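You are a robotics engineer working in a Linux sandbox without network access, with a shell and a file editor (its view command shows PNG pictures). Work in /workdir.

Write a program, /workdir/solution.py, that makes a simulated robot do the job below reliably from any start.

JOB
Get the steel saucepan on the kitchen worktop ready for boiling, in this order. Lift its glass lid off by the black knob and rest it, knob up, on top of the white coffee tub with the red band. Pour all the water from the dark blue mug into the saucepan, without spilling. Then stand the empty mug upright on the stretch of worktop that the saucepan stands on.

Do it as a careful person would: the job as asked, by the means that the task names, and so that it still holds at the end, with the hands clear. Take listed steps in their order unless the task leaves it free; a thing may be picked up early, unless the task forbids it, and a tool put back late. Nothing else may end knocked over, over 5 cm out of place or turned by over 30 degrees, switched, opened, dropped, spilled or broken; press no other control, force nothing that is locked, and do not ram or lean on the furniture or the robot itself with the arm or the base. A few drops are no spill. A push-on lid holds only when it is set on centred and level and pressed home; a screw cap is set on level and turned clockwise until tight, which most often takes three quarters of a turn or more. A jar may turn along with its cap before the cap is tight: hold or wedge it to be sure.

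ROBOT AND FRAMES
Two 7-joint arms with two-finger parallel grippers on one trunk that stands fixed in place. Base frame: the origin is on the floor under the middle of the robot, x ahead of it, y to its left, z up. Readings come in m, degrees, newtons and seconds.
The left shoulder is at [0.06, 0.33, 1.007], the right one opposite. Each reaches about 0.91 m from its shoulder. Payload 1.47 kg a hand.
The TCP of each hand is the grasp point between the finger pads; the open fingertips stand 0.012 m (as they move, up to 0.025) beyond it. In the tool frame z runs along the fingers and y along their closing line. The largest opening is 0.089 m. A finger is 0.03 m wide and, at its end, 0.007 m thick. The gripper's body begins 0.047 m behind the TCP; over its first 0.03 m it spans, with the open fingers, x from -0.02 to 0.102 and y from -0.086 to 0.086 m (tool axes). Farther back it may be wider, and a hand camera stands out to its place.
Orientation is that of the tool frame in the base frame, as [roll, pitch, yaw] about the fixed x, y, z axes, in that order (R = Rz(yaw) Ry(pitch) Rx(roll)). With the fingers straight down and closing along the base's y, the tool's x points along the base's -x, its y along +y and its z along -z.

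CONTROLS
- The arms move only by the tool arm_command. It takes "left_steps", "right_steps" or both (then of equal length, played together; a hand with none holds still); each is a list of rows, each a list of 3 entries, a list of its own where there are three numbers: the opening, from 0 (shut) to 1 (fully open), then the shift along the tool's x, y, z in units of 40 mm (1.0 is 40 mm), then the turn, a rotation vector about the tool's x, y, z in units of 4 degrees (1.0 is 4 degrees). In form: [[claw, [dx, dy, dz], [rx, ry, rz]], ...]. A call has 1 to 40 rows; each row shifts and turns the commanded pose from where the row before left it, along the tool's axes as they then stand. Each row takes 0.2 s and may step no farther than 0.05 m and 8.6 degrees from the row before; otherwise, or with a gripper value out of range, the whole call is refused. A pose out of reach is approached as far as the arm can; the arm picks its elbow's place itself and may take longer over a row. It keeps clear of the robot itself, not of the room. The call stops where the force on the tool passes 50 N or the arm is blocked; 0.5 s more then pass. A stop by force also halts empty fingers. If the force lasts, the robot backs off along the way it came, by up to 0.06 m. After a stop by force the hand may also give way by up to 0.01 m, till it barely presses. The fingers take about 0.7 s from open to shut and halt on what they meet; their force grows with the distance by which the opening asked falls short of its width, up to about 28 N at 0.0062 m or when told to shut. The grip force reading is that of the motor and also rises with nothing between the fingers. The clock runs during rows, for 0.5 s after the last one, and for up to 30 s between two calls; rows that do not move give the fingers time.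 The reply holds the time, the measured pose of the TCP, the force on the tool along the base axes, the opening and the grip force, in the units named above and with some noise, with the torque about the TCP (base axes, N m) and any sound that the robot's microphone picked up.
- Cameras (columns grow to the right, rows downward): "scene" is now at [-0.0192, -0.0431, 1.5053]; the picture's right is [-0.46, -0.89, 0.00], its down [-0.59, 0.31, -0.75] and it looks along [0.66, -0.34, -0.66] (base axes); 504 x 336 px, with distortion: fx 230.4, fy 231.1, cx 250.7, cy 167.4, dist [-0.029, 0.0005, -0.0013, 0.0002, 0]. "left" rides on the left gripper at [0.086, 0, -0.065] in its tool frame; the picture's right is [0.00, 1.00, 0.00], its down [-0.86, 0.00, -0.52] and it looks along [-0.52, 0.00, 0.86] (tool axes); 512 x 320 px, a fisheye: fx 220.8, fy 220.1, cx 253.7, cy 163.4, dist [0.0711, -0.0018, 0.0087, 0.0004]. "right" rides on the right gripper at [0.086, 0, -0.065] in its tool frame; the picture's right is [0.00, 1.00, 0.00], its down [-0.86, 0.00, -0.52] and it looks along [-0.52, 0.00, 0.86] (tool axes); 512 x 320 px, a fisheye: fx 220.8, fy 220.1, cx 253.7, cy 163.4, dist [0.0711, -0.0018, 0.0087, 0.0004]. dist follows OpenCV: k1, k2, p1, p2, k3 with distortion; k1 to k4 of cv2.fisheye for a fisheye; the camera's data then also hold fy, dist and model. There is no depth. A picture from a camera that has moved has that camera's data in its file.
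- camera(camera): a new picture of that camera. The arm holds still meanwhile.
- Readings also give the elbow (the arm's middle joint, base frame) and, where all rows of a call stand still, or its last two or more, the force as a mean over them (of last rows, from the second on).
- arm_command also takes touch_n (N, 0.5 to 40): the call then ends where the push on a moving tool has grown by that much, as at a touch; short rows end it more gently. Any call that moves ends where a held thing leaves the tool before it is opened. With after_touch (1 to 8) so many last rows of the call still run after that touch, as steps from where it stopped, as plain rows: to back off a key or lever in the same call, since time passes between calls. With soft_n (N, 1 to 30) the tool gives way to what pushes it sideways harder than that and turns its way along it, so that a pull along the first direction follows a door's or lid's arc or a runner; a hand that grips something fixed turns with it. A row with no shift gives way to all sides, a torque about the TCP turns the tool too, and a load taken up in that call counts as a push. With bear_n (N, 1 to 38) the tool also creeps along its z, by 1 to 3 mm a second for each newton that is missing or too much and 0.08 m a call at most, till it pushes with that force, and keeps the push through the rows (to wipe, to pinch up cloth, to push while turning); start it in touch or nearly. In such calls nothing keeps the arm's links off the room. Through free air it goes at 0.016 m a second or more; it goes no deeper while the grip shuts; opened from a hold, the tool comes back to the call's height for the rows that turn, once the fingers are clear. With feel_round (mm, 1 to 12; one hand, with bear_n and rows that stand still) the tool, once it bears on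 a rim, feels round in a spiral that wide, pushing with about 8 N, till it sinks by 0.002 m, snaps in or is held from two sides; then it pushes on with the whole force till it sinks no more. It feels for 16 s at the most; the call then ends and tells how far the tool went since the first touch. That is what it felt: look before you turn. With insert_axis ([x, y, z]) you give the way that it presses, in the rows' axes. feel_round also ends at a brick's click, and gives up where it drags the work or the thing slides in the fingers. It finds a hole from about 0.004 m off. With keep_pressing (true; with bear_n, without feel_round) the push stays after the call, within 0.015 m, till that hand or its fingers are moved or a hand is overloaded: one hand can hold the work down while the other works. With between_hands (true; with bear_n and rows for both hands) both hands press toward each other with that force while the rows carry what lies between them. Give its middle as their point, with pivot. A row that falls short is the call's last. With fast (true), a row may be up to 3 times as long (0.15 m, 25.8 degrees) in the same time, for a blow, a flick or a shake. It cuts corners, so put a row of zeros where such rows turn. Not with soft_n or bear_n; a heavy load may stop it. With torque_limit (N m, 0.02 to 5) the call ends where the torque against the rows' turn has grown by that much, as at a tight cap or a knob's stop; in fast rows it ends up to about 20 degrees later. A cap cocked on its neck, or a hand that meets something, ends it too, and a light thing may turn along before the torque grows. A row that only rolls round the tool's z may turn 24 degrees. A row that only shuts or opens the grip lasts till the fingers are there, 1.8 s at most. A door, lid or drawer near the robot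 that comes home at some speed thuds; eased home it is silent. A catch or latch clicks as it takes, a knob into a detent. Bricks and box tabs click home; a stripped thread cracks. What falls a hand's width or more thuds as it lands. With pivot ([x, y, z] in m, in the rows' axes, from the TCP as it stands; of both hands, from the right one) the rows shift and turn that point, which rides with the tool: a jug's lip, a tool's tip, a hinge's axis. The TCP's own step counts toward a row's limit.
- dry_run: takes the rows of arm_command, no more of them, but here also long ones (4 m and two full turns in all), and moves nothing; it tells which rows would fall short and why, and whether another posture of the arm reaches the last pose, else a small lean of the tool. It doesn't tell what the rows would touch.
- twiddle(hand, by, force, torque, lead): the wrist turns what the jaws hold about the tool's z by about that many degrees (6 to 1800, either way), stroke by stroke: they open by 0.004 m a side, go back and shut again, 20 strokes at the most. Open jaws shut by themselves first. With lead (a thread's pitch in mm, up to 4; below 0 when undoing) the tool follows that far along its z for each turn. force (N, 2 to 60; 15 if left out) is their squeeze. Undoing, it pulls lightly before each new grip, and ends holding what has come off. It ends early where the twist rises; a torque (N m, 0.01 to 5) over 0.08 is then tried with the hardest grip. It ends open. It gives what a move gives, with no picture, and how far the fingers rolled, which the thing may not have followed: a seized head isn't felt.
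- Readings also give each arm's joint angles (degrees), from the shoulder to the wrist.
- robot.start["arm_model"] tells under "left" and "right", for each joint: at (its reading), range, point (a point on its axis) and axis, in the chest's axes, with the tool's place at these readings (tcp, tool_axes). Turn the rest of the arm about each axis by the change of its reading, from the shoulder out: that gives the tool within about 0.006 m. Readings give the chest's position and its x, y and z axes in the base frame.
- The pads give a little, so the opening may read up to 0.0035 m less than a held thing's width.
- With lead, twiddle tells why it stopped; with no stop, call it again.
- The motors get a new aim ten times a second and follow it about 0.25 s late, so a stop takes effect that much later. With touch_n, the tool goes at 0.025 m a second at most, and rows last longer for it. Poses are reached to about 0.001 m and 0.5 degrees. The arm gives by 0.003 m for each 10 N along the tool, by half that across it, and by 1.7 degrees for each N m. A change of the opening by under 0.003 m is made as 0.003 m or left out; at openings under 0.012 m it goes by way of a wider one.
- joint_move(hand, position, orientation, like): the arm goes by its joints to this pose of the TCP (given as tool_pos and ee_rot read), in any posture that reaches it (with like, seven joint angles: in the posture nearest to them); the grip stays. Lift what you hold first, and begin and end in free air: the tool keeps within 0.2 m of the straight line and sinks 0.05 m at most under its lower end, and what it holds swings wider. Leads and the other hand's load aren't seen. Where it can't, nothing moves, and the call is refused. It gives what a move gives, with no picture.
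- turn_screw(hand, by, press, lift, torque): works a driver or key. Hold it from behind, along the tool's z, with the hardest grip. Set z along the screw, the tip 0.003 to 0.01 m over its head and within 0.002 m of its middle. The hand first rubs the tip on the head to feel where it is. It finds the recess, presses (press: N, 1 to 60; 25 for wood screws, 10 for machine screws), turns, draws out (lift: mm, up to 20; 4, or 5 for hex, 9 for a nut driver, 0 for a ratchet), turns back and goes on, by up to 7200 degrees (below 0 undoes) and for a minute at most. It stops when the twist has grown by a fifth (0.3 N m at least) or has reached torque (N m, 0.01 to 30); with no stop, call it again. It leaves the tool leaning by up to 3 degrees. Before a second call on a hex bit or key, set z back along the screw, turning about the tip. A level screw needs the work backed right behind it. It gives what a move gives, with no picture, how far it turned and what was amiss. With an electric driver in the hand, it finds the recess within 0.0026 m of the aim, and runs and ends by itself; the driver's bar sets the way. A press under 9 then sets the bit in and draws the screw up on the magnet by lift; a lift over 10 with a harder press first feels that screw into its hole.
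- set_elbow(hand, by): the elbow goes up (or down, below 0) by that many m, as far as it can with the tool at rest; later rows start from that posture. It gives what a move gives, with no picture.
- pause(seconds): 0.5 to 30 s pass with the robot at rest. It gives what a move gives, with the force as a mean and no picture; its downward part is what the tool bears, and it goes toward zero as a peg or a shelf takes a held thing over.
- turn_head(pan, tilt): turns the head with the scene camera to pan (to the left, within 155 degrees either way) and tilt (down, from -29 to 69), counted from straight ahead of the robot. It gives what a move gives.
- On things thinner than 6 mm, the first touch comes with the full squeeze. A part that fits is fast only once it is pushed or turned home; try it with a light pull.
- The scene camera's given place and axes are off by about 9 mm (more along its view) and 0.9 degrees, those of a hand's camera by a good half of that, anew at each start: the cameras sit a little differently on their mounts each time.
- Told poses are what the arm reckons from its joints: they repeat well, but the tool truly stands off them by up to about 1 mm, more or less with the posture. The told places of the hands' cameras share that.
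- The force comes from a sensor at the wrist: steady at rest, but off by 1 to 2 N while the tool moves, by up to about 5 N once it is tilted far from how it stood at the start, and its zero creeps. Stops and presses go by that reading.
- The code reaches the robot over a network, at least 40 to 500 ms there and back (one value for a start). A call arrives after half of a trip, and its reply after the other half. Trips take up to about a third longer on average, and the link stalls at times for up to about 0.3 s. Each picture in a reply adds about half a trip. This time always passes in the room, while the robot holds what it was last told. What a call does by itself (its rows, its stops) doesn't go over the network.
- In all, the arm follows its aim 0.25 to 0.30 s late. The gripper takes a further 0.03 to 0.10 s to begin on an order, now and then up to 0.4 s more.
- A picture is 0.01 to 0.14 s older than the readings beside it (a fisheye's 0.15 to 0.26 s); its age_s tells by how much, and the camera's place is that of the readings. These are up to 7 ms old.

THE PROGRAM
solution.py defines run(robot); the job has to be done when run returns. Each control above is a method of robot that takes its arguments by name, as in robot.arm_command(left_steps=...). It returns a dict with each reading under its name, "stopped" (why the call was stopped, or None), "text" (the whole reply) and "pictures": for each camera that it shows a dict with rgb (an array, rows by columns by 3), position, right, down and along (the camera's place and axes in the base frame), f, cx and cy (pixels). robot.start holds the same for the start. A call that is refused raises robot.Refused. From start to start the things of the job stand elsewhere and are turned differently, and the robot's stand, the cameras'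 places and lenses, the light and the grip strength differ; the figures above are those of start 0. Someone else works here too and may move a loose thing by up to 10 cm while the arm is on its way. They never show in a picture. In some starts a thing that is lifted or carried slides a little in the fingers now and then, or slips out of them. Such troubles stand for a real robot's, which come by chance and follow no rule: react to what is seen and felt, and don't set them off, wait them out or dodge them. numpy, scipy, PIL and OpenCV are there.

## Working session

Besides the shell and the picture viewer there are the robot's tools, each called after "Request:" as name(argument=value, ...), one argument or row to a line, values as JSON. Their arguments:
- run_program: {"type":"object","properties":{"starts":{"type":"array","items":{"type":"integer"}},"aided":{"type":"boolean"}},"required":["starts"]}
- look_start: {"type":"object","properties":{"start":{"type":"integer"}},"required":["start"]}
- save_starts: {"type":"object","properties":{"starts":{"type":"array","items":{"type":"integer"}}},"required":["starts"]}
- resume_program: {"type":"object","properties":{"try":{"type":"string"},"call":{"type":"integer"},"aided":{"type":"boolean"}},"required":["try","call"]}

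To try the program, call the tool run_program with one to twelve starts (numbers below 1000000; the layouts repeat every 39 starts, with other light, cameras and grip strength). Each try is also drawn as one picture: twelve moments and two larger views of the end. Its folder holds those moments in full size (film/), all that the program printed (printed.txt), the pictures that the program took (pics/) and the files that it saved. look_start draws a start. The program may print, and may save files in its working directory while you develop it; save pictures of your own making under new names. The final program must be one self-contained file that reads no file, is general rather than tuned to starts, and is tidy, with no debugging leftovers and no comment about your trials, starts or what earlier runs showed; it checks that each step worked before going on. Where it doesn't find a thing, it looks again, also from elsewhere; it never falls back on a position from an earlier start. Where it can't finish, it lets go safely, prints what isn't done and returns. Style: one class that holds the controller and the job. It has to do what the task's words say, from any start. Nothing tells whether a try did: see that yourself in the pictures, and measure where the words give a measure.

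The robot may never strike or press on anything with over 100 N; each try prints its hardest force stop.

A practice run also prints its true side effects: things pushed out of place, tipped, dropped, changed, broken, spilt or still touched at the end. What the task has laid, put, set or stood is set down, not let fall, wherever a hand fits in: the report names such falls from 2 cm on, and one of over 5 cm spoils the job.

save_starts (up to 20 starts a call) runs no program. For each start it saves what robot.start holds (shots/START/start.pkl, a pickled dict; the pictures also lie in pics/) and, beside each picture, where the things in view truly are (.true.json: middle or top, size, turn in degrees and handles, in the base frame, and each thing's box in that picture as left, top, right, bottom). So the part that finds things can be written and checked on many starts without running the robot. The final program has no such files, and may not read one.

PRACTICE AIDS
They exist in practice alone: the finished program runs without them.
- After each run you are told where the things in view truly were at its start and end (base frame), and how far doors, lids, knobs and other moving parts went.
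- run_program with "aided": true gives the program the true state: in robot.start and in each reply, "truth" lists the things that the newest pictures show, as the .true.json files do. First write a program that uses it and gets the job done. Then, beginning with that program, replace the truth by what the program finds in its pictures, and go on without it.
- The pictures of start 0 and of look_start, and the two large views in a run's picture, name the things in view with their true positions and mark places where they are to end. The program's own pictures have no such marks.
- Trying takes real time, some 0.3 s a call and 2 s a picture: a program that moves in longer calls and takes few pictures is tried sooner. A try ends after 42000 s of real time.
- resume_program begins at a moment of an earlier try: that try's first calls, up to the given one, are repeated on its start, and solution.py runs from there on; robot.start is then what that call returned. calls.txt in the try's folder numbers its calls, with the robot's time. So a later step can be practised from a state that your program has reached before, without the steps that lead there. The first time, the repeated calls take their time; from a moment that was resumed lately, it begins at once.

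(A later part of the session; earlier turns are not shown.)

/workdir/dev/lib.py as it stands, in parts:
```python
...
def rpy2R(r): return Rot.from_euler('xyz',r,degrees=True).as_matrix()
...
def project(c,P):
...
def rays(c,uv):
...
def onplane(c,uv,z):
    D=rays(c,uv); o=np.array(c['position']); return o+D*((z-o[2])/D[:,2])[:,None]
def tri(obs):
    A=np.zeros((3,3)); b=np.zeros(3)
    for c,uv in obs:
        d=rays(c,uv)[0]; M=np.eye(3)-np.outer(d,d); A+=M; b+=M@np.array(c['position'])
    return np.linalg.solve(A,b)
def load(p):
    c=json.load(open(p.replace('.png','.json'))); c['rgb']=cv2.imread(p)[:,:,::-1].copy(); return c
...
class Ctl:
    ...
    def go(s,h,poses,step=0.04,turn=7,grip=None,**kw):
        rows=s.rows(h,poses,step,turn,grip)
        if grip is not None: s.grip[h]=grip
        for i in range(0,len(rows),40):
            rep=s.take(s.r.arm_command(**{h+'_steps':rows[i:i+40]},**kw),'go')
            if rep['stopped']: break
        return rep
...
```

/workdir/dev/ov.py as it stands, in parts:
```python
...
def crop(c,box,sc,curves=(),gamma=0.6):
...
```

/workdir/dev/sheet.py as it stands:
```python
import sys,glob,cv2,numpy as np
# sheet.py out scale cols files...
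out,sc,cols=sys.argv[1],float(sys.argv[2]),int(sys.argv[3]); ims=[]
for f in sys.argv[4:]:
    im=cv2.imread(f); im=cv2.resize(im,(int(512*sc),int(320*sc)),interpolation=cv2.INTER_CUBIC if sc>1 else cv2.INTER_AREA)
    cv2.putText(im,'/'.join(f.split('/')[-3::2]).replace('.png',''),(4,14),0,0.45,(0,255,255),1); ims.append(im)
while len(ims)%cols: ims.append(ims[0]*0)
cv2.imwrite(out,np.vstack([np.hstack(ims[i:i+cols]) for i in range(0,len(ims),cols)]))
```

```bash
cd /workdir; head -42 runs/007_start16/printed.txt | cut -c1-170; cat runs/007_start16/calls.txt | tr '\n' ';' | sed 's/arm_command/a/g; s/ s / /g'; F=$(ls runs/007_start16/pics/*right.png | grep -v 000_ | tail -9); python3 dev/sheet.py dev/v.png 1 3 $F
```

```text
jm 2.9 [0.234, -0.2192, 1.3123] F [0.0, 0.1, -0.2] T [-0.01, 0.0, 0.0] w 0.0888 0.1 [58, -29, -11, 81, -7, 128, -135]  
jm 6.6 [0.3597, -0.2503, 1.1798] F [-0.6, 1.6, -0.3] T [-0.15, -0.11, -0.17] w 0.0888 0.1 [6, -65, 9, 146, -1, 54, 14]  
go 8.0 [0.4484, -0.3, 1.0697] F [-1.2, 1.3, 0.0] T [-0.1, -0.13, -0.15] w 0.0668 0.0 [-10, -53, 18, 168, -7, 8, 25]  
go 11.1 [0.4998, -0.3092, 1.0374] F [-1.1, 1.8, 0.2] T [-0.13, -0.1, -0.21] w 0.0668 0.1 [-24, -37, 29, 164, -8, -8, 27]  
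grip 12.8 [0.4998, -0.3092, 1.0372] F [-1.1, 1.9, 0.1] T [-0.14, -0.18, -0.21] w 0.0349 27.9 [-24, -37, 29, 164, -8, -8, 27]  
go 13.8 [0.4988, -0.309, 1.0408] F [-0.9, 1.9, -1.9] T [-0.13, -0.09, -0.23] w 0.0349 27.7 [-23, -37, 27, 163, -8, -6, 27]  
 14.9 [0.4989, -0.3092, 1.0411] F [-1.1, 1.8, -1.8] T [-0.14, -0.09, -0.21] w 0.0349 27.8 [-23, -37, 27, 163, -8, -6, 27]  
go 16.2 [0.4989, -0.3095, 1.0502] F [-1.2, 1.7, -1.8] T [-0.12, -0.09, -0.18] w 0.0349 27.8 [-21, -38, 25, 163, -8, -4, 26]  
 17.3 [0.4989, -0.3097, 1.0499] F [-1.0, 1.8, -1.8] T [-0.13, -0.08, -0.2] w 0.0349 27.9 [-21, -38, 25, 163, -8, -4, 26]  
go 18.6 [0.4989, -0.3088, 1.0621] F [-0.8, 1.8, -1.7] T [-0.12, -0.06, -0.2] w 0.0349 28.0 [-20, -39, 24, 162, -8, -2, 26]  
 19.7 [0.4988, -0.3088, 1.0617] F [-0.9, 1.7, -1.7] T [-0.11, -0.06, -0.19] w 0.0349 28.1 [-20, -39, 24, 162, -8, -2, 26]  
go 21.1 [0.4992, -0.3089, 1.078] F [-1.0, 1.8, -1.7] T [-0.13, -0.07, -0.2] w 0.0349 27.8 [-18, -40, 22, 160, -8, 1, 25]  
 22.2 [0.4992, -0.3089, 1.0775] F [-1.0, 1.6, -1.8] T [-0.12, -0.08, -0.19] w 0.0349 27.5 [-18, -40, 22, 160, -8, 1, 25]  
go 26.8 [0.7435, -0.2346, 1.1829] F [-1.2, 2.3, -1.6] T [-0.15, -0.09, -0.23] w 0.0349 27.5 [-44, 18, 65, 93, -67, 36, 62]  
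go 29.8 [0.7418, -0.2352, 1.1551] F [-0.3, 2.2, 0.4] T [-0.11, -0.09, -0.23] w 0.0349 28.2 [-43, 18, 62, 97, -71, 32, 67] stopped in row 10 (right hand): the force on the
 30.9 [0.7418, -0.2353, 1.1552] F [-1.1, 1.9, 0.3] T [-0.2, -0.21, -0.23] w 0.0349 27.8 [-43, 18, 62, 97, -71, 33, 67]  
grip 32.7 [0.7419, -0.2352, 1.1552] F [-1.1, 1.8, 0.2] T [-0.12, -0.09, -0.2] w 0.0664 0.1 [-43, 18, 62, 96, -70, 34, 67]  
go 34.1 [0.684, -0.227, 1.1914] F [-0.7, 1.4, 0.0] T [-0.1, -0.08, -0.19] w 0.0664 0.1 [-58, -6, 67, 108, -35, 22, 48]  
go 38.4 [0.5256, -0.1323, 0.9636] F [-0.8, 2.7, 0.8] T [-0.05, 0.07, -0.37] w 0.0884 0.0 [-59, -71, 98, 156, 15, -30, 65]  
go 42.4 [0.6046, -0.1411, 0.9626] F [-0.8, 2.6, 0.9] T [-0.05, 0.09, -0.37] w 0.0884 0.0 [-78, -70, 100, 143, 11, -35, 65]  
 43.5 [0.6045, -0.141, 0.9628] F [-0.8, 2.7, 0.8] T [-0.05, 0.08, -0.38] w 0.0884 0.0 [-78, -70, 100, 143, 11, -35, 65]  
grip 46.1 [0.6044, -0.141, 0.963] F [-1.8, 3.3, 2.6] T [-0.15, 0.02, -0.38] w 0.0783 28.3 [-78, -70, 100, 143, 11, -34, 65]  
go 47.9 [0.6049, -0.1401, 0.9813] F [-0.7, 2.5, -3.5] T [-0.06, 0.11, -0.37] w 0.0792 27.8 [-77, -66, 98, 143, 9, -33, 63]  
 49.0 [0.6051, -0.1403, 0.9814] F [-0.9, 2.6, -3.4] T [-0.05, 0.13, -0.37] w 0.0792 27.4 [-77, -66, 98, 143, 8, -33, 63]  
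go 54.4 [0.5092, -0.2302, 1.0629] F [-0.6, 2.9, -3.4] T [-0.06, 0.12, -0.4] w 0.0792 27.5 [-52, -52, 67, 166, -3, -36, 50]  
 55.5 [0.5094, -0.2298, 1.0631] F [-0.8, 2.8, -3.4] T [-0.06, 0.1, -0.4] w 0.0792 27.0 [-52, -53, 67, 166, -3, -36, 50]  
go 64.5 [0.5103, -0.2173, 1.0794] F [-0.5, 2.7, -3.6] T [-0.11, 0.12, -0.39] w 0.0792 27.6 [-47, -37, 65, 165, 6, -45, 70]  
 65.8 [0.5104, -0.2169, 1.0799] F [-0.3, 2.8, -3.3] T [-0.12, 0.16, -0.4] w 0.0792 28.4 [-47, -37, 64, 165, 6, -45, 70]  
go 70.5 [0.511, -0.2193, 1.0798] F [-0.7, 3.2, -3.2] T [-0.13, 0.17, -0.48] w 0.0792 27.7 [-47, -27, 66, 165, 10, -54, 79]  
 71.7 [0.5109, -0.2196, 1.0797] F [-0.3, 3.1, -3.2] T [-0.14, 0.18, -0.47] w 0.0792 28.1 [-47, -27, 66, 165, 10, -54, 79]  
go 74.4 [0.5111, -0.2229, 1.0817] F [-0.1, 3.6, -2.9] T [-0.12, 0.2, -0.51] w 0.0792 28.1 [-45, -22, 64, 165, 12, -58, 85]  
 75.7 [0.5111, -0.2233, 1.0821] F [-0.3, 3.2, -2.8] T [-0.12, 0.18, -0.49] w 0.0792 27.5 [-45, -22, 64, 165, 12, -58, 85]  
go 78.3 [0.5096, -0.2285, 1.0826] F [-0.3, 3.1, -2.2] T [-0.11, 0.2, -0.44] w 0.0792 27.9 [-46, -17, 65, 165, 13, -63, 91]  
 79.6 [0.5095, -0.2285, 1.0827] F [-0.2, 3.1, -2.1] T [-0.1, 0.21, -0.44] w 0.0792 28.2 [-46, -17, 65, 165, 13, -63, 91]  
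go 82.2 [0.5097, -0.2362, 1.0828] F [-0.4, 3.2, -1.7] T [-0.05, 0.21, -0.46] w 0.0788 27.8 [-46, -11, 65, 165, 13, -69, 95]  
 83.5 [0.5097, -0.236, 1.0828] F [-0.3, 3.0, -1.7] T [-0.05, 0.21, -0.44] w 0.0788 27.4 [-46, -11, 65, 165, 13, -69, 95]  
go 89.1 [0.507, -0.2652, 1.0937] F [0.0, 3.2, -1.5] T [-0.02, 0.22, -0.47] w 0.0788 27.6 [-43, -7, 56, 166, 8, -75, 117]  
 90.4 [0.5071, -0.265, 1.0938] F [-0.1, 3.3, -1.6] T [-0.01, 0.21, -0.49] w 0.0788 28.0 [-43, -7, 56, 166, 8, -75, 117]  
go 95.8 [0.5097, -0.2308, 1.0629] F [-0.8, 2.4, -2.0] T [-0.05, 0.12, -0.37] w 0.0788 27.7 [-52, -51, 67, 166, -2, -37, 49]  
 96.9 [0.5098, -0.2305, 1.0631] F [-0.8, 2.5, -2.0] T [-0.05, 0.12, -0.38] w 0.0788 27.6 [-52, -51, 67, 166, -2, -37, 49]  
go 100.1 [0.6055, -0.1409, 0.9769] F [-0.5, 2.6, -1.9] T [-0.06, 0.14, -0.38] w 0.0788 27.4 [-77, -67, 98, 143, 10, -34, 62]  
go 101.4 [0.6054, -0.1408, 0.9737] F [-0.4, 2.5, -1.6] T [-0.05, 0.08, -0.36] w 0.0788 27.8 [-77, -67, 99, 143, 10, -34, 63] stopped in row 3 (right hand): the force on t
1 2.9 joint_move;2 6.6 joint_move;3 8.0 a;4 11.1 a;5 12.8 a;6 13.8 a;7 14.9 pause;8 16.2 a;9 17.3 pause;10 18.6 a;11 19.7 pause;12 21.1 a;13 22.2 pause;14 22.3 camera;15 26.8 a;16 26.9 camera;17 27.1 camera;18 29.8 a;19 30.9 pause;20 31.0 camera;21 32.7 a;22 34.1 a;23 34.2 camera;24 34.4 camera;25 38.4 a;26 38.5 camera;27 42.4 a;28 43.5 pause;29 43.6 camera;30 43.8 camera;31 46.1 a;32 46.2 camera;33 47.9 a;34 49.0 pause;35 49.1 camera;36 54.4 a;37 55.5 pause;38 55.6 camera;39 55.8 camera;40 64.5 a;41 64.6 camera;42 65.8 pause;43 70.5 a;44 70.6 camera;45 71.7 pause;46 74.4 a;47 74.5 camera;48 75.7 pause;49 78.3 a;50 78.4 camera;51 79.6 pause;52 82.2 a;53 82.3 camera;54 83.5 pause;55 89.1 a;56 89.3 camera;57 90.4 pause;58 95.8 a;59 96.9 pause;60 97.0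 camera;61 100.1 a;62 101.4 a;63 102.5 pause;64 104.1 a;65 107.7 a;66 107.8 camera;
```

View /workdir/dev/v.png

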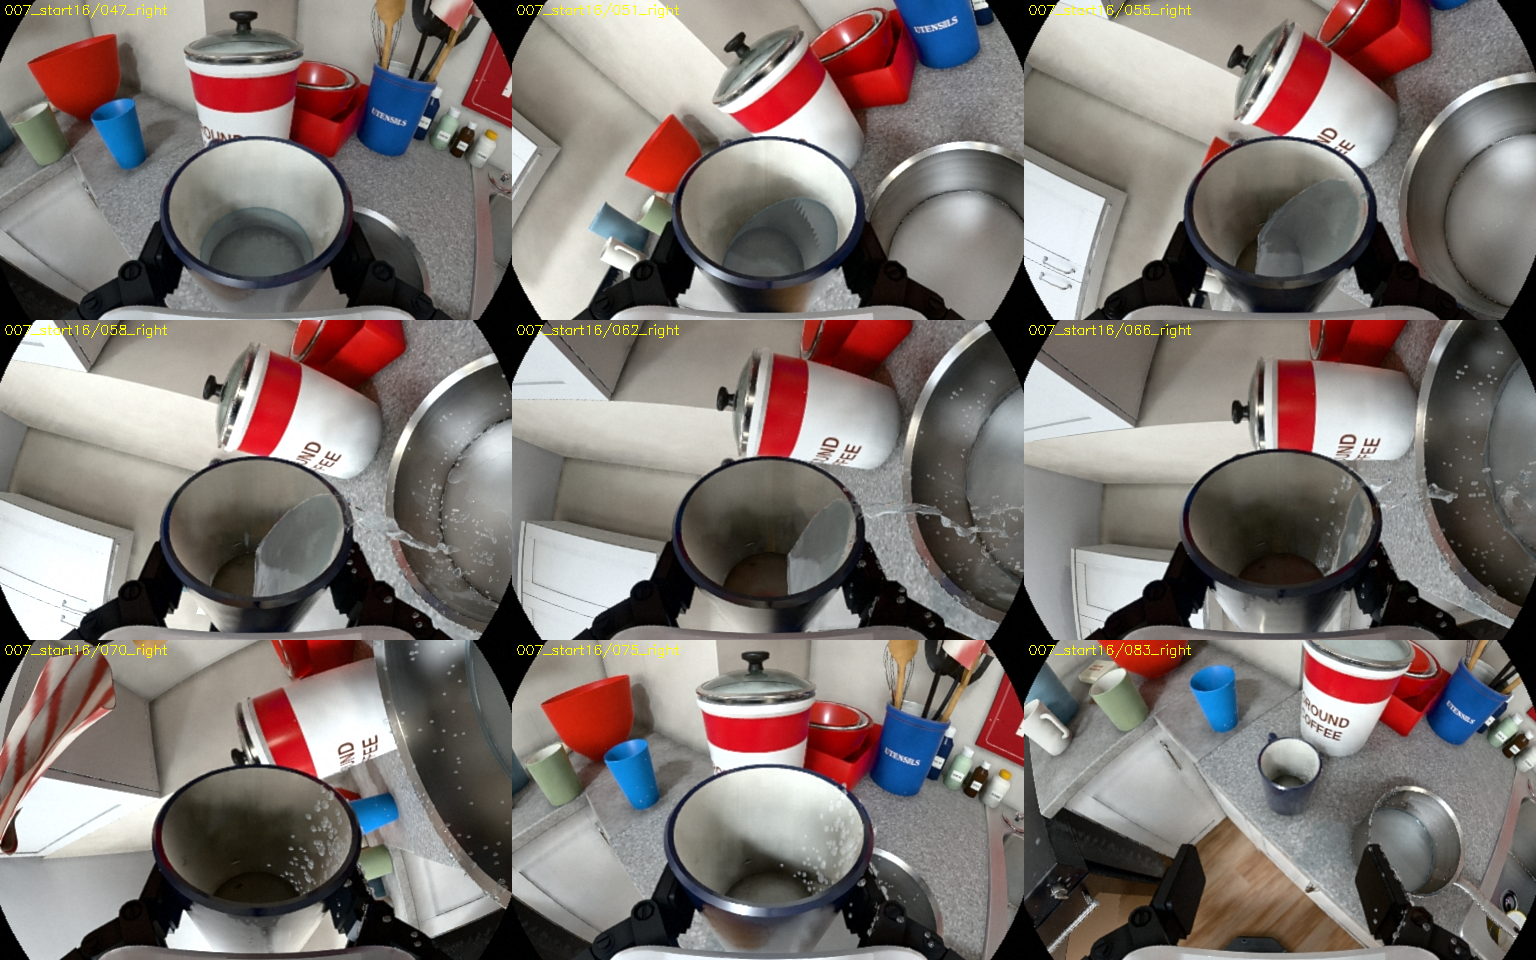

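```bash
cd /workdir/dev; cat > f1.py <<'E'
from ov import *
def toolcam(c,d,h):
    R=rpy2R(d[h+'_ee_rot']); p=np.array(d[h+'_tool_pos']); c=dict(c)
    c['position']=R.T@(c['position']-p)
    for k in('right','down','along'): c[k]=R.T@c[k]
    return c
def seg(a,b,n=25): return np.linspace(a,b,n)
ims=[]
for s,h in((4,'left'),(9,'right'),(6,'left'),(3,'right')):
    d=pickle.load(open(f'../shots/{s}/start.pkl','rb')); c=toolcam(d['pictures'][h],d,h); print(c['position'],c['along'],c['f'],c['cx'],c['cy'],d[h+'_gripper_width'])
    cur=[]
    for sg in(-1,1):
        y=sg*0.0444; cur+=[seg([.015,y,.012],[-.015,y,.012]),seg([.015,y,.012],[.015,y,-.026]),seg([-.015,y,.012],[-.015,y,-.026]),seg([.015,y,.012],[.015,y+sg*.007,.012],6)]
    ims.append(crop(c,(60,170,450,320),4,cur,0.45))
cv2.imwrite('v.png',np.vstack(ims[:3]))
E
python3 f1.py
```

```text
[ 0.0851  0.0004 -0.063 ] [-0.5188 -0.      0.8549] 220.8 253.7 163.4 0.0888
[ 0.0863 -0.     -0.0649] [-0.5179  0.001   0.8555] 220.8 253.7 163.4 0.0887
[ 0.0854  0.0002 -0.0635] [-0.5165  0.0004  0.8563] 220.8 253.7 163.4 0.0889
[ 0.086   0.0002 -0.0648] [-0.5162 -0.0019  0.8565] 220.8 253.7 163.4 0.0888
```

View /workdir/dev/v.png

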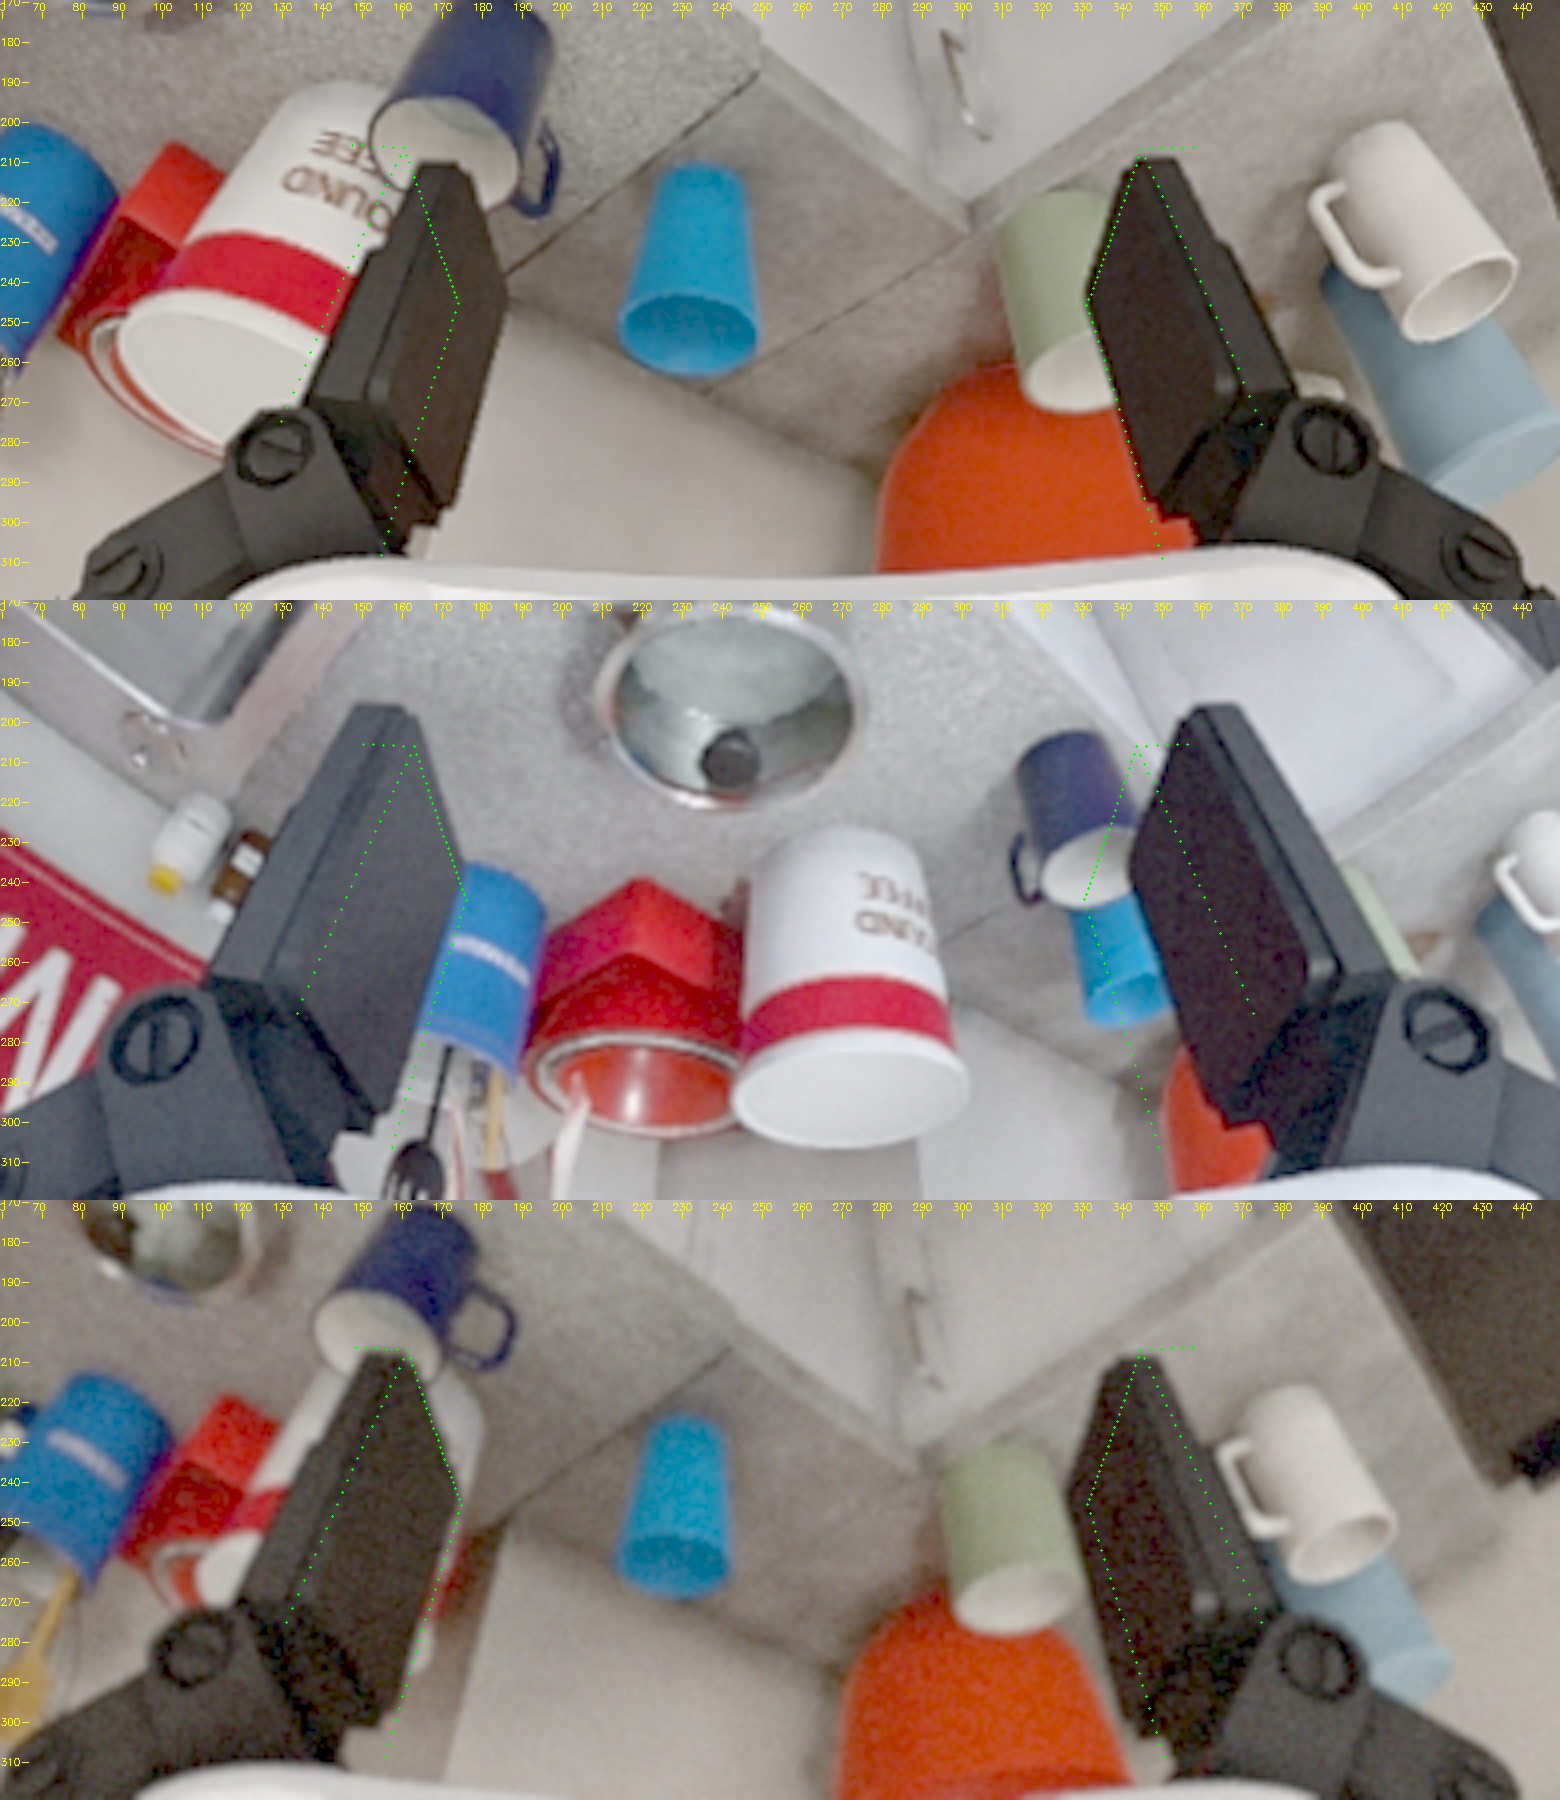

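```bash
cd /workdir/dev; cat > f2.py <<'E'
from lib import *
import glob
S=set()
for s in range(40):
    d=pickle.load(open(f'../shots/{s}/start.pkl','rb'))
    for h in('left','right','scene'):
        c=d['pictures'][h]; S.add((h,c['f'],c['fy'],c['cx'],c['cy'],tuple(c['dist'].tolist())))
    o=[]
    for h in('left','right'):
        R=rpy2R(d[h+'_ee_rot']); p=np.array(d[h+'_tool_pos']); c=d['pictures'][h]; o+=list(R.T@(c['position']-p))
    if s<12: print(s,np.array(o))
print(S)
def fix(c,x):
    c=dict(c); A=np.array([c['right'],c['down'],c['along']])
    c['position']=np.array(c['position'])+x[:3]@A
    B=Rot.from_rotvec(x[3:6]).as_matrix().T@A
    c['right'],c['down'],c['along']=B
    if len(x)>6: c['f']=c['f']*(1+x[6]); c['fy']=c['fy']*(1+x[6])
    return c
fs=sorted(f for f in glob.glob('../runs/005_start4/pics/*right.png'))
C=[load(f) for f in fs]
sift=cv2.SIFT_create(contrastThreshold=0.015)
F=[]
for c in C:
    g=cv2.resize(cv2.cvtColor(c['rgb'],cv2.COLOR_RGB2GRAY),None,fx=2,fy=2,interpolation=cv2.INTER_CUBIC)
    k,de=sift.detectAndCompute(g,None); F.append(((np.array([q.pt for q in k])+0.25)/2-0.5,de))
M=[]
bf=cv2.BFMatcher()
for i in range(len(C)):
    for j in range(i):
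        m=[a for a,b in bf.knnMatch(F[i][1],F[j][1],k=2) if a.distance<0.75*b.distance]
        if len(m)>5: M.append((i,j,F[i][0][[a.queryIdx for a in m]],F[j][0][[a.trainIdx for a in m]]))
def res(x):
    D=[fix(c,x) for c in C]; out=[]
    for i,j,a,b in M:
        ra,rb=rays(D[i],a),rays(D[j],b); t=D[i]['position']-D[j]['position']; t/=np.linalg.norm(t)
        na,nb=np.cross(t,ra),np.cross(t,rb)
        out.append(220*np.sum(na*rb,1)/np.sqrt(np.sum(na**2,1)+np.sum(nb**2,1)))
    return np.concatenate(out)
for n in(6,7):
    x=np.zeros(n)
    for fsq in(3,1,0.5): x=least_squares(res,x,loss='cauchy',f_scale=fsq,x_scale=0.01).x
    r=res(x); print(x[:3]*1000,np.degrees(x[3:6]),x[6:],len(r),(abs(r)<1).sum(),np.median(abs(r[abs(r)<3])))
E
python3 f2.py
```

```text
0 [ 0.0855  0.0005 -0.0638  0.0862 -0.0001 -0.0647]
1 [ 0.0818  0.0003 -0.0577  0.086   0.0003 -0.0647]
2 [ 0.0854  0.0003 -0.0638  0.086  -0.     -0.0651]
3 [ 0.0856  0.0003 -0.0637  0.086   0.0002 -0.0648]
4 [ 0.0851  0.0004 -0.063   0.086  -0.     -0.0647]
5 [ 0.0854  0.0002 -0.0639  0.086   0.0001 -0.0651]
6 [ 0.0854  0.0002 -0.0635  0.0859  0.0003 -0.0646]
7 [ 0.0857  0.0003 -0.0636  0.086   0.0002 -0.0653]
8 [ 0.0853  0.0001 -0.0639  0.0859  0.0002 -0.0647]
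9 [ 0.0856  0.0003 -0.0639  0.0863 -0.     -0.0649]
10 [ 0.0853  0.0003 -0.0638  0.0859  0.0001 -0.0649]
11 [ 0.0858  0.0003 -0.0637  0.086   0.0003 -0.0649]
{('scene', 234.6, 235.4, 250.7, 167.4, (-0.029, 0.0005, -0.0013, 0.0002, 0.0)), ('scene', 275.2, 276.1, 250.7, 167.4, (-0.029, 0.0005, -0.0013, 0.0002, 0.0)), ('scene', 242.6, 243.4, 250.7, 167.4, (-0.029, 0.0005, -0.0013, 0.0002, 0.0)), ('scene', 260.1, 260.9, 250.7, 167.4, (-0.029, 0.0005, -0.0013, 0.0002, 0.0)), ('left', 220.8, 220.1, 253.7, 163.4, (0.0711, -0.0018, 0.0087, 0.0004)), ('scene', 245.5, 246.3, 250.7, 167.4, (-0.029, 0.0005, -0.0013, 0.0002, 0.0)), ('scene', 215.1, 215.8, 250.7, 167.4, (-0.029, 0.0005, -0.0013, 0.0002, 0.0)), ('scene', 254.9, 255.7, 250.7, 167.4, (-0.029, 0.0005, -0.0013, 0.0002, 0.0)), ('scene', 214.7, 215.4, 250.7, 167.4, (-0.029, 0.0005, -0.0013, 0.0002, 0.0)), ('scene', 221.1, 221.8, 250.7, 167.4, (-0.029, 0.0005, -0.0013, 0.0002, 0.0)), ('scene', 219.0, 219.7, 250.7, 167.4, (-0.029, 0.0005, -0.0013, 0.0002, 0.0)), ('scene', 231.5, 232.3, 250.7, 167.4, (-0.029, 0.0005, -0.0013, 0.0002, 0.0)), ('scene', 217.8, 218.5, 250.7, 167.4, (-0.029, 0.0005, -0.0013, 0.0002, 0.0)), ('scene', 227.0, 227.7, 250.7, 167.4, (-0.029, 0.0005, -0.0013, 0.0002, 0.0)), ('scene', 241.6, 242.3, 250.7, 167.4, (-0.029, 0.0005, -0.0013, 0.0002, 0.0)), ('scene', 230.7, 231.4, 250.7, 167.4, (-0.029, 0.0005, -0.0013, 0.0002, 0.0)), ('scene', 246.3, 247.1, 250.7, 167.4, (-0.029, 0.0005, -0.0013, 0.0002, 0.0)), ('scene', 243.9, 244.7, 250.7, 167.4, (-0.029, 0.0005, -0.0013, 0.0002, 0.0)), ('scene', 237.8, 238.5, 250.7, 167.4, (-0.029, 0.0005, -0.0013, 0.0002, 0.0)), ('scene', 261.7, 262.5, 250.7, 167.4, (-0.029, 0.0005, -0.0013, 0.0002, 0.0)), ('scene', 212.4, 213.1, 250.7, 167.4, (-0.029, 0.0005, -0.0013, 0.0002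, 0.0)), ('scene', 231.7, 232.4, 250.7, 167.4, (-0.029, 0.0005, -0.0013, 0.0002, 0.0)), ('scene', 225.1, 225.8, 250.7, 167.4, (-0.029, 0.0005, -0.0013, 0.0002, 0.0)), ('scene', 225.0, 225.7, 250.7, 167.4, (-0.029, 0.0005, -0.0013, 0.0002, 0.0)), ('scene', 241.3, 242.1, 250.7, 167.4, (-0.029, 0.0005, -0.0013, 0.0002, 0.0)), ('scene', 214.4, 215.1, 250.7, 167.4, (-0.029, 0.0005, -0.0013, 0.0002, 0.0)), ('scene', 269.4, 270.2, 250.7, 167.4, (-0.029, 0.0005, -0.0013, 0.0002, 0.0)), ('scene', 266.0, 266.8, 250.7, 167.4, (-0.029, 0.0005, -0.0013, 0.0002, 0.0)), ('scene', 230.4, 231.1, 250.7, 167.4, (-0.029, 0.0005, -0.0013, 0.0002, 0.0)), ('right', 220.8, 220.1, 253.7, 163.4, (0.0711, -0.0018, 0.0087, 0.0004)), ('scene', 217.7, 218.4, 250.7, 167.4, (-0.029, 0.0005, -0.0013, 0.0002, 0.0)), ('scene', 216.5, 217.1, 250.7, 167.4, (-0.029, 0.0005, -0.0013, 0.0002, 0.0)), ('scene', 243.5, 244.3, 250.7, 167.4, (-0.029, 0.0005, -0.0013, 0.0002, 0.0)), ('scene', 269.0, 269.9, 250.7, 167.4, (-0.029, 0.0005, -0.0013, 0.0002, 0.0)), ('scene', 210.0, 210.6, 250.7, 167.4, (-0.029, 0.0005, -0.0013, 0.0002, 0.0)), ('scene', 249.5, 250.3, 250.7, 167.4, (-0.029, 0.0005, -0.0013, 0.0002, 0.0)), ('scene', 256.6, 257.4, 250.7, 167.4, (-0.029, 0.0005, -0.0013, 0.0002, 0.0)), ('scene', 264.2, 265.0, 250.7, 167.4, (-0.029, 0.0005, -0.0013, 0.0002, 0.0)), ('scene', 224.9, 225.6, 250.7, 167.4, (-0.029, 0.0005, -0.0013, 0.0002, 0.0)), ('scene', 237.8, 238.6, 250.7, 167.4, (-0.029, 0.0005, -0.0013, 0.0002, 0.0)), ('scene', 277.9, 278.8, 250.7, 167.4, (-0.029, 0.0005, -0.0013, 0.0002, 0.0)), ('scene', 257.9, 258.7, 250.7, 167.4, (-0.029, 0.0005, -0.0013, 0.0002, 0.0))}
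[ 6.6708 -0.9032  3.853 ] [-0.0352  0.5993 -0.4472] [] 8019 4505 0.21353376314858727
[ 6.6557 -0.8734  3.4743] [-0.0393  0.6011 -0.4504] [0.0009] 8019 4505 0.2132180606194125
```

```bash
cd /workdir/dev; cat > vis.py <<'E'
from lib import *
from ov import crop
import glob
from scipy.ndimage import map_coordinates
def fix(c,x):
    c=dict(c); A=np.array([c['right'],c['down'],c['along']])
    c['position']=np.array(c['position'])+x[:3]@A
    B=Rot.from_rotvec(x[3:6]).as_matrix().T@A
    c['right'],c['down'],c['along']=B
    return c
def calib(C):
    sift=cv2.SIFT_create(1500,contrastThreshold=0.015); F=[]; M=[]; bf=cv2.BFMatcher()
    for c in C:
        g=cv2.cvtColor(c['rgb'],cv2.COLOR_RGB2GRAY)
        k,de=sift.detectAndCompute(g,None); F.append((np.array([q.pt for q in k])-0.25,de))
    for i in range(len(C)):
        for j in range(i):
            if np.linalg.norm(np.array(C[i]['position'])-C[j]['position'])<0.02: continue
            m=[a for a,b in bf.knnMatch(F[i][1],F[j][1],k=2) if a.distance<0.75*b.distance]
            if len(m)<5: continue
            a,b=F[i][0][[a.queryIdx for a in m]],F[j][0][[a.trainIdx for a in m]]; ok=np.linalg.norm(a-b,axis=1)>3
            M.append((i,j,a[ok],b[ok]))
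    def res(x):
        D=[fix(c,x) for c in C]; out=[]
        for i,j,a,b in M:
            if not len(a): continue
            ra,rb=rays(D[i],a),rays(D[j],b); t=D[i]['position']-D[j]['position']; t/=np.linalg.norm(t)
            na,nb=np.cross(t,ra),np.cross(t,rb)
            out.append(220*np.sum(na*rb,1)/np.sqrt(np.sum(na**2,1)+np.sum(nb**2,1)))
        return np.concatenate(out)
    x=np.zeros(6)
    for fsq in(3,1,0.5): x=least_squares(res,x,loss='cauchy',f_scale=fsq,x_scale=0.01).x
    r=res(x); print('calib',x[:3]*1000,np.degrees(x[3:6]),len(r),(abs(r)<1).sum(),np.median(abs(r[abs(r)<3])))
    return x
def ring(c,r,ax=(0,0,1),n=72):
    ax=np.array(ax,float); ax/=np.linalg.norm(ax); e=np.cross(ax,[0.3,0.9,0.1]); e/=np.linalg.norm(e); g=np.cross(ax,e)
    t=np.arange(n)*2*np.pi/n; return np.array(c)+r*(np.outer(np.cos(t),e)+np.outer(np.sin(t),g))
def fit(C,model,x,sign,ws=(8,4,2.5,2.5),img=None):
    G=[cv2.GaussianBlur(np.log(8+(img(c) if img else c['rgb'].astype(np.float32).mean(2))),(0,0),0.6) if sign==-2 else cv2.GaussianBlur((img(c) if img else c['rgb'].astype(np.float32).mean(2)),(0,0),0.6) for c in C]
    for w in ws:
        O=[]
        for c,g in zip(C,G):
            uv=project(c,model(x)); t=np.roll(uv,-1,0)-np.roll(uv,1,0); n=np.column_stack([t[:,1],-t[:,0]]); n/=np.linalg.norm(n,axis=1)[:,None]
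            n*=np.sign(np.sum(n*(uv-uv.mean(0))))
            s=np.arange(-w-.5,w+.51,0.25); P=uv[:,None]+n[:,None]*s[None,:,None]
            v=map_coordinates(g,[P[...,1],P[...,0]],order=1,cval=np.nan); d=v[:,4:]-v[:,:-4]; d=abs(d) if sign==0 else d*np.sign(sign)
            d=np.nan_to_num(d); k=d.argmax(1); ok=d.max(1)>3
            O.append((uv+n*s[k+2][:,None],n,ok))
        f=lambda x:np.concatenate([np.sum((project(c,model(x))-q)*n,1)[ok] for c,(q,n,ok) in zip(C,O)])
        x=least_squares(f,x,loss='cauchy',f_scale=w/5,x_scale=0.01).x
    r=f(x); return x,np.median(abs(r)),np.mean(abs(r)<1)
E
cat > m1.py <<'E'
from vis import *
D='../runs/005_start4/pics/'
C={f[-13:-10]:load(f) for f in sorted(glob.glob(D+'*right.png'))}
x=calib(list(C.values()))
calib([C[k] for k in('000','004','007','009')]); calib([C[k] for k in('004','007','009','014')]); calib([C[k] for k in('000','004','007')])
C={k:fix(c,x) for k,c in C.items()}
L=lambda *a:[C[k] for k in a]
mug=(0.672-0.0195*0.866,-0.119-0.0195*0.5); print(mug)
print('mug in',fit(L('004','007','009','011','014','016','018'),lambda x:ring(x[:3],x[3]),np.r_[mug,1.008,0.036],-1,(3,2,2)))
print('mug out',fit(L('004','007','009','011','014','016','018'),lambda x:ring(x[:3],x[3]),np.r_[mug,1.008,0.04],1,(2,2,2)))
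print('knob',fit(L('004','007','009'),lambda x:ring(x[:3],x[3]),np.r_[.509,-.311,1.028,0.018],1,(3,2,2)))
print('lid in',fit(L('004','007','009','011'),lambda x:ring(x[:3],x[3]),np.r_[.509,-.311,0.995,0.069],1,(3,2,2)))
print('lid out',fit(L('004','007','009','011'),lambda x:ring(x[:3],x[3]),np.r_[.509,-.311,0.992,0.076],0,(3,2,2)))
print('tub',fit(L('007','018','021','023','011'),lambda x:ring(x[:3],x[3]),np.r_[.753,-.237,1.099,0.078],-1,(3,2,2)))
def rv(p,prof): return [ring(np.r_[p,z],r,n=90) for r,z in prof]
a=crop(C['016'],(170,50,370,210),4,rv(mug,[(.04,1.007),(.035,.912),(0.038,0.96)]))
b=crop(C['011'],(160,120,360,280),4,rv((.509,-.311),[(.0175,1.028),(.009,1.01),(.0765,.992),(.069,.995),(.066,.912)]))
c=crop(C['011'],(90,20,290,180),4,rv((.753,-.237),[(.078,1.1),(.078,1.091),(.074,1.085),(.072,1.04),(.066,.91)]))
d=crop(C['009'],(150,130,350,290),4,rv((.509,-.311),[(.0175,1.028),(.0765,.992),(.069,.995)]))
cv2.imwrite('v.png',np.vstack([np.hstack([a,b]),np.hstack([c,d])]))
for nm,p in (('front edge',[('004',(170,120)),('004',(280,235)),('018',(150,200)),('018',(245,310)),('014',(137,163))]),('seam',[('018',(150,200)),('018',(288,62))])):
    for k,uv in p:
        q=onplane(C[k],uv,0.91)[0][:2]-[.509,-.311]; print(nm,-(q[0]+q[1])*.7071,(q[0]-q[1])*.7071)
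print('cupboard corner',tri([(C['023'],(190,35)),(load(D+'029_left.png'),(209,100))]))
print('towel',tri([(C['023'],(351,181)),(C['007'],(366,93))]),tri([(C['023'],(380,168)),(C['007'],(415,88))]))
E
time python3 m1.py
```

```text
calib [ 6.4761 -1.0298  3.7104] [-0.0299  0.6077 -0.4726] 2391 1280 0.27204301612655485
calib [ 4.7152 -1.6873  5.5364] [-0.01    0.7733 -0.4191] 539 374 0.22735902360287952
calib [10.3025 -2.0405  5.4866] [-0.2892  0.7163 -0.4375] 480 352 0.21370565435889086
calib [ 4.5929 -2.1373  6.7056] [-0.0252  0.7851 -0.4051] 317 229 0.21984410651099626
(0.6551130000000001, -0.12875)
mug in (array([ 0.6581, -0.1293,  1.0076,  0.0369]), np.float64(0.25828097962976804), np.float64(0.9094567404426559))
mug out (array([ 0.6584, -0.1294,  1.0082,  0.0406]), np.float64(0.49685203789172006), np.float64(0.7185185185185186))
knob (array([ 0.5131, -0.3125,  1.0247,  0.0178]), np.float64(0.2735369134507769), np.float64(0.9444444444444444))
lid in (array([ 0.5096, -0.311 ,  0.994 ,  0.0673]), np.float64(0.4195356870079362), np.float64(0.7873134328358209))
lid out (array([ 0.5064, -0.3111,  0.9928,  0.0721]), np.float64(0.7762342457154998), np.float64(0.5779467680608364))
tub (array([ 0.7542, -0.237 ,  1.0987,  0.0768]), np.float64(0.4835989674775493), np.float64(0.7704402515723271))
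front edge -0.181994666281209 -0.11718180416514512
front edge 0.11052473873010363 -0.11833820329805884
front edge -0.35426747092083877 -0.11223634406027004
front edge -0.16105904578852695 -0.12362703511002181
front edge -0.361425193414158 -0.11550939904536058
seam -0.35426747092083877 -0.11223634406027004
seam -0.36574395976668467 0.1676112075018215
cupboard corner [ 0.8813 -0.1797  1.4169]
towel [ 0.5847 -0.3786  1.1677] [ 0.5964 -0.4462  1.1763]
real	0m4.085s
user	0m6.492s
sys	0m0.128s
```

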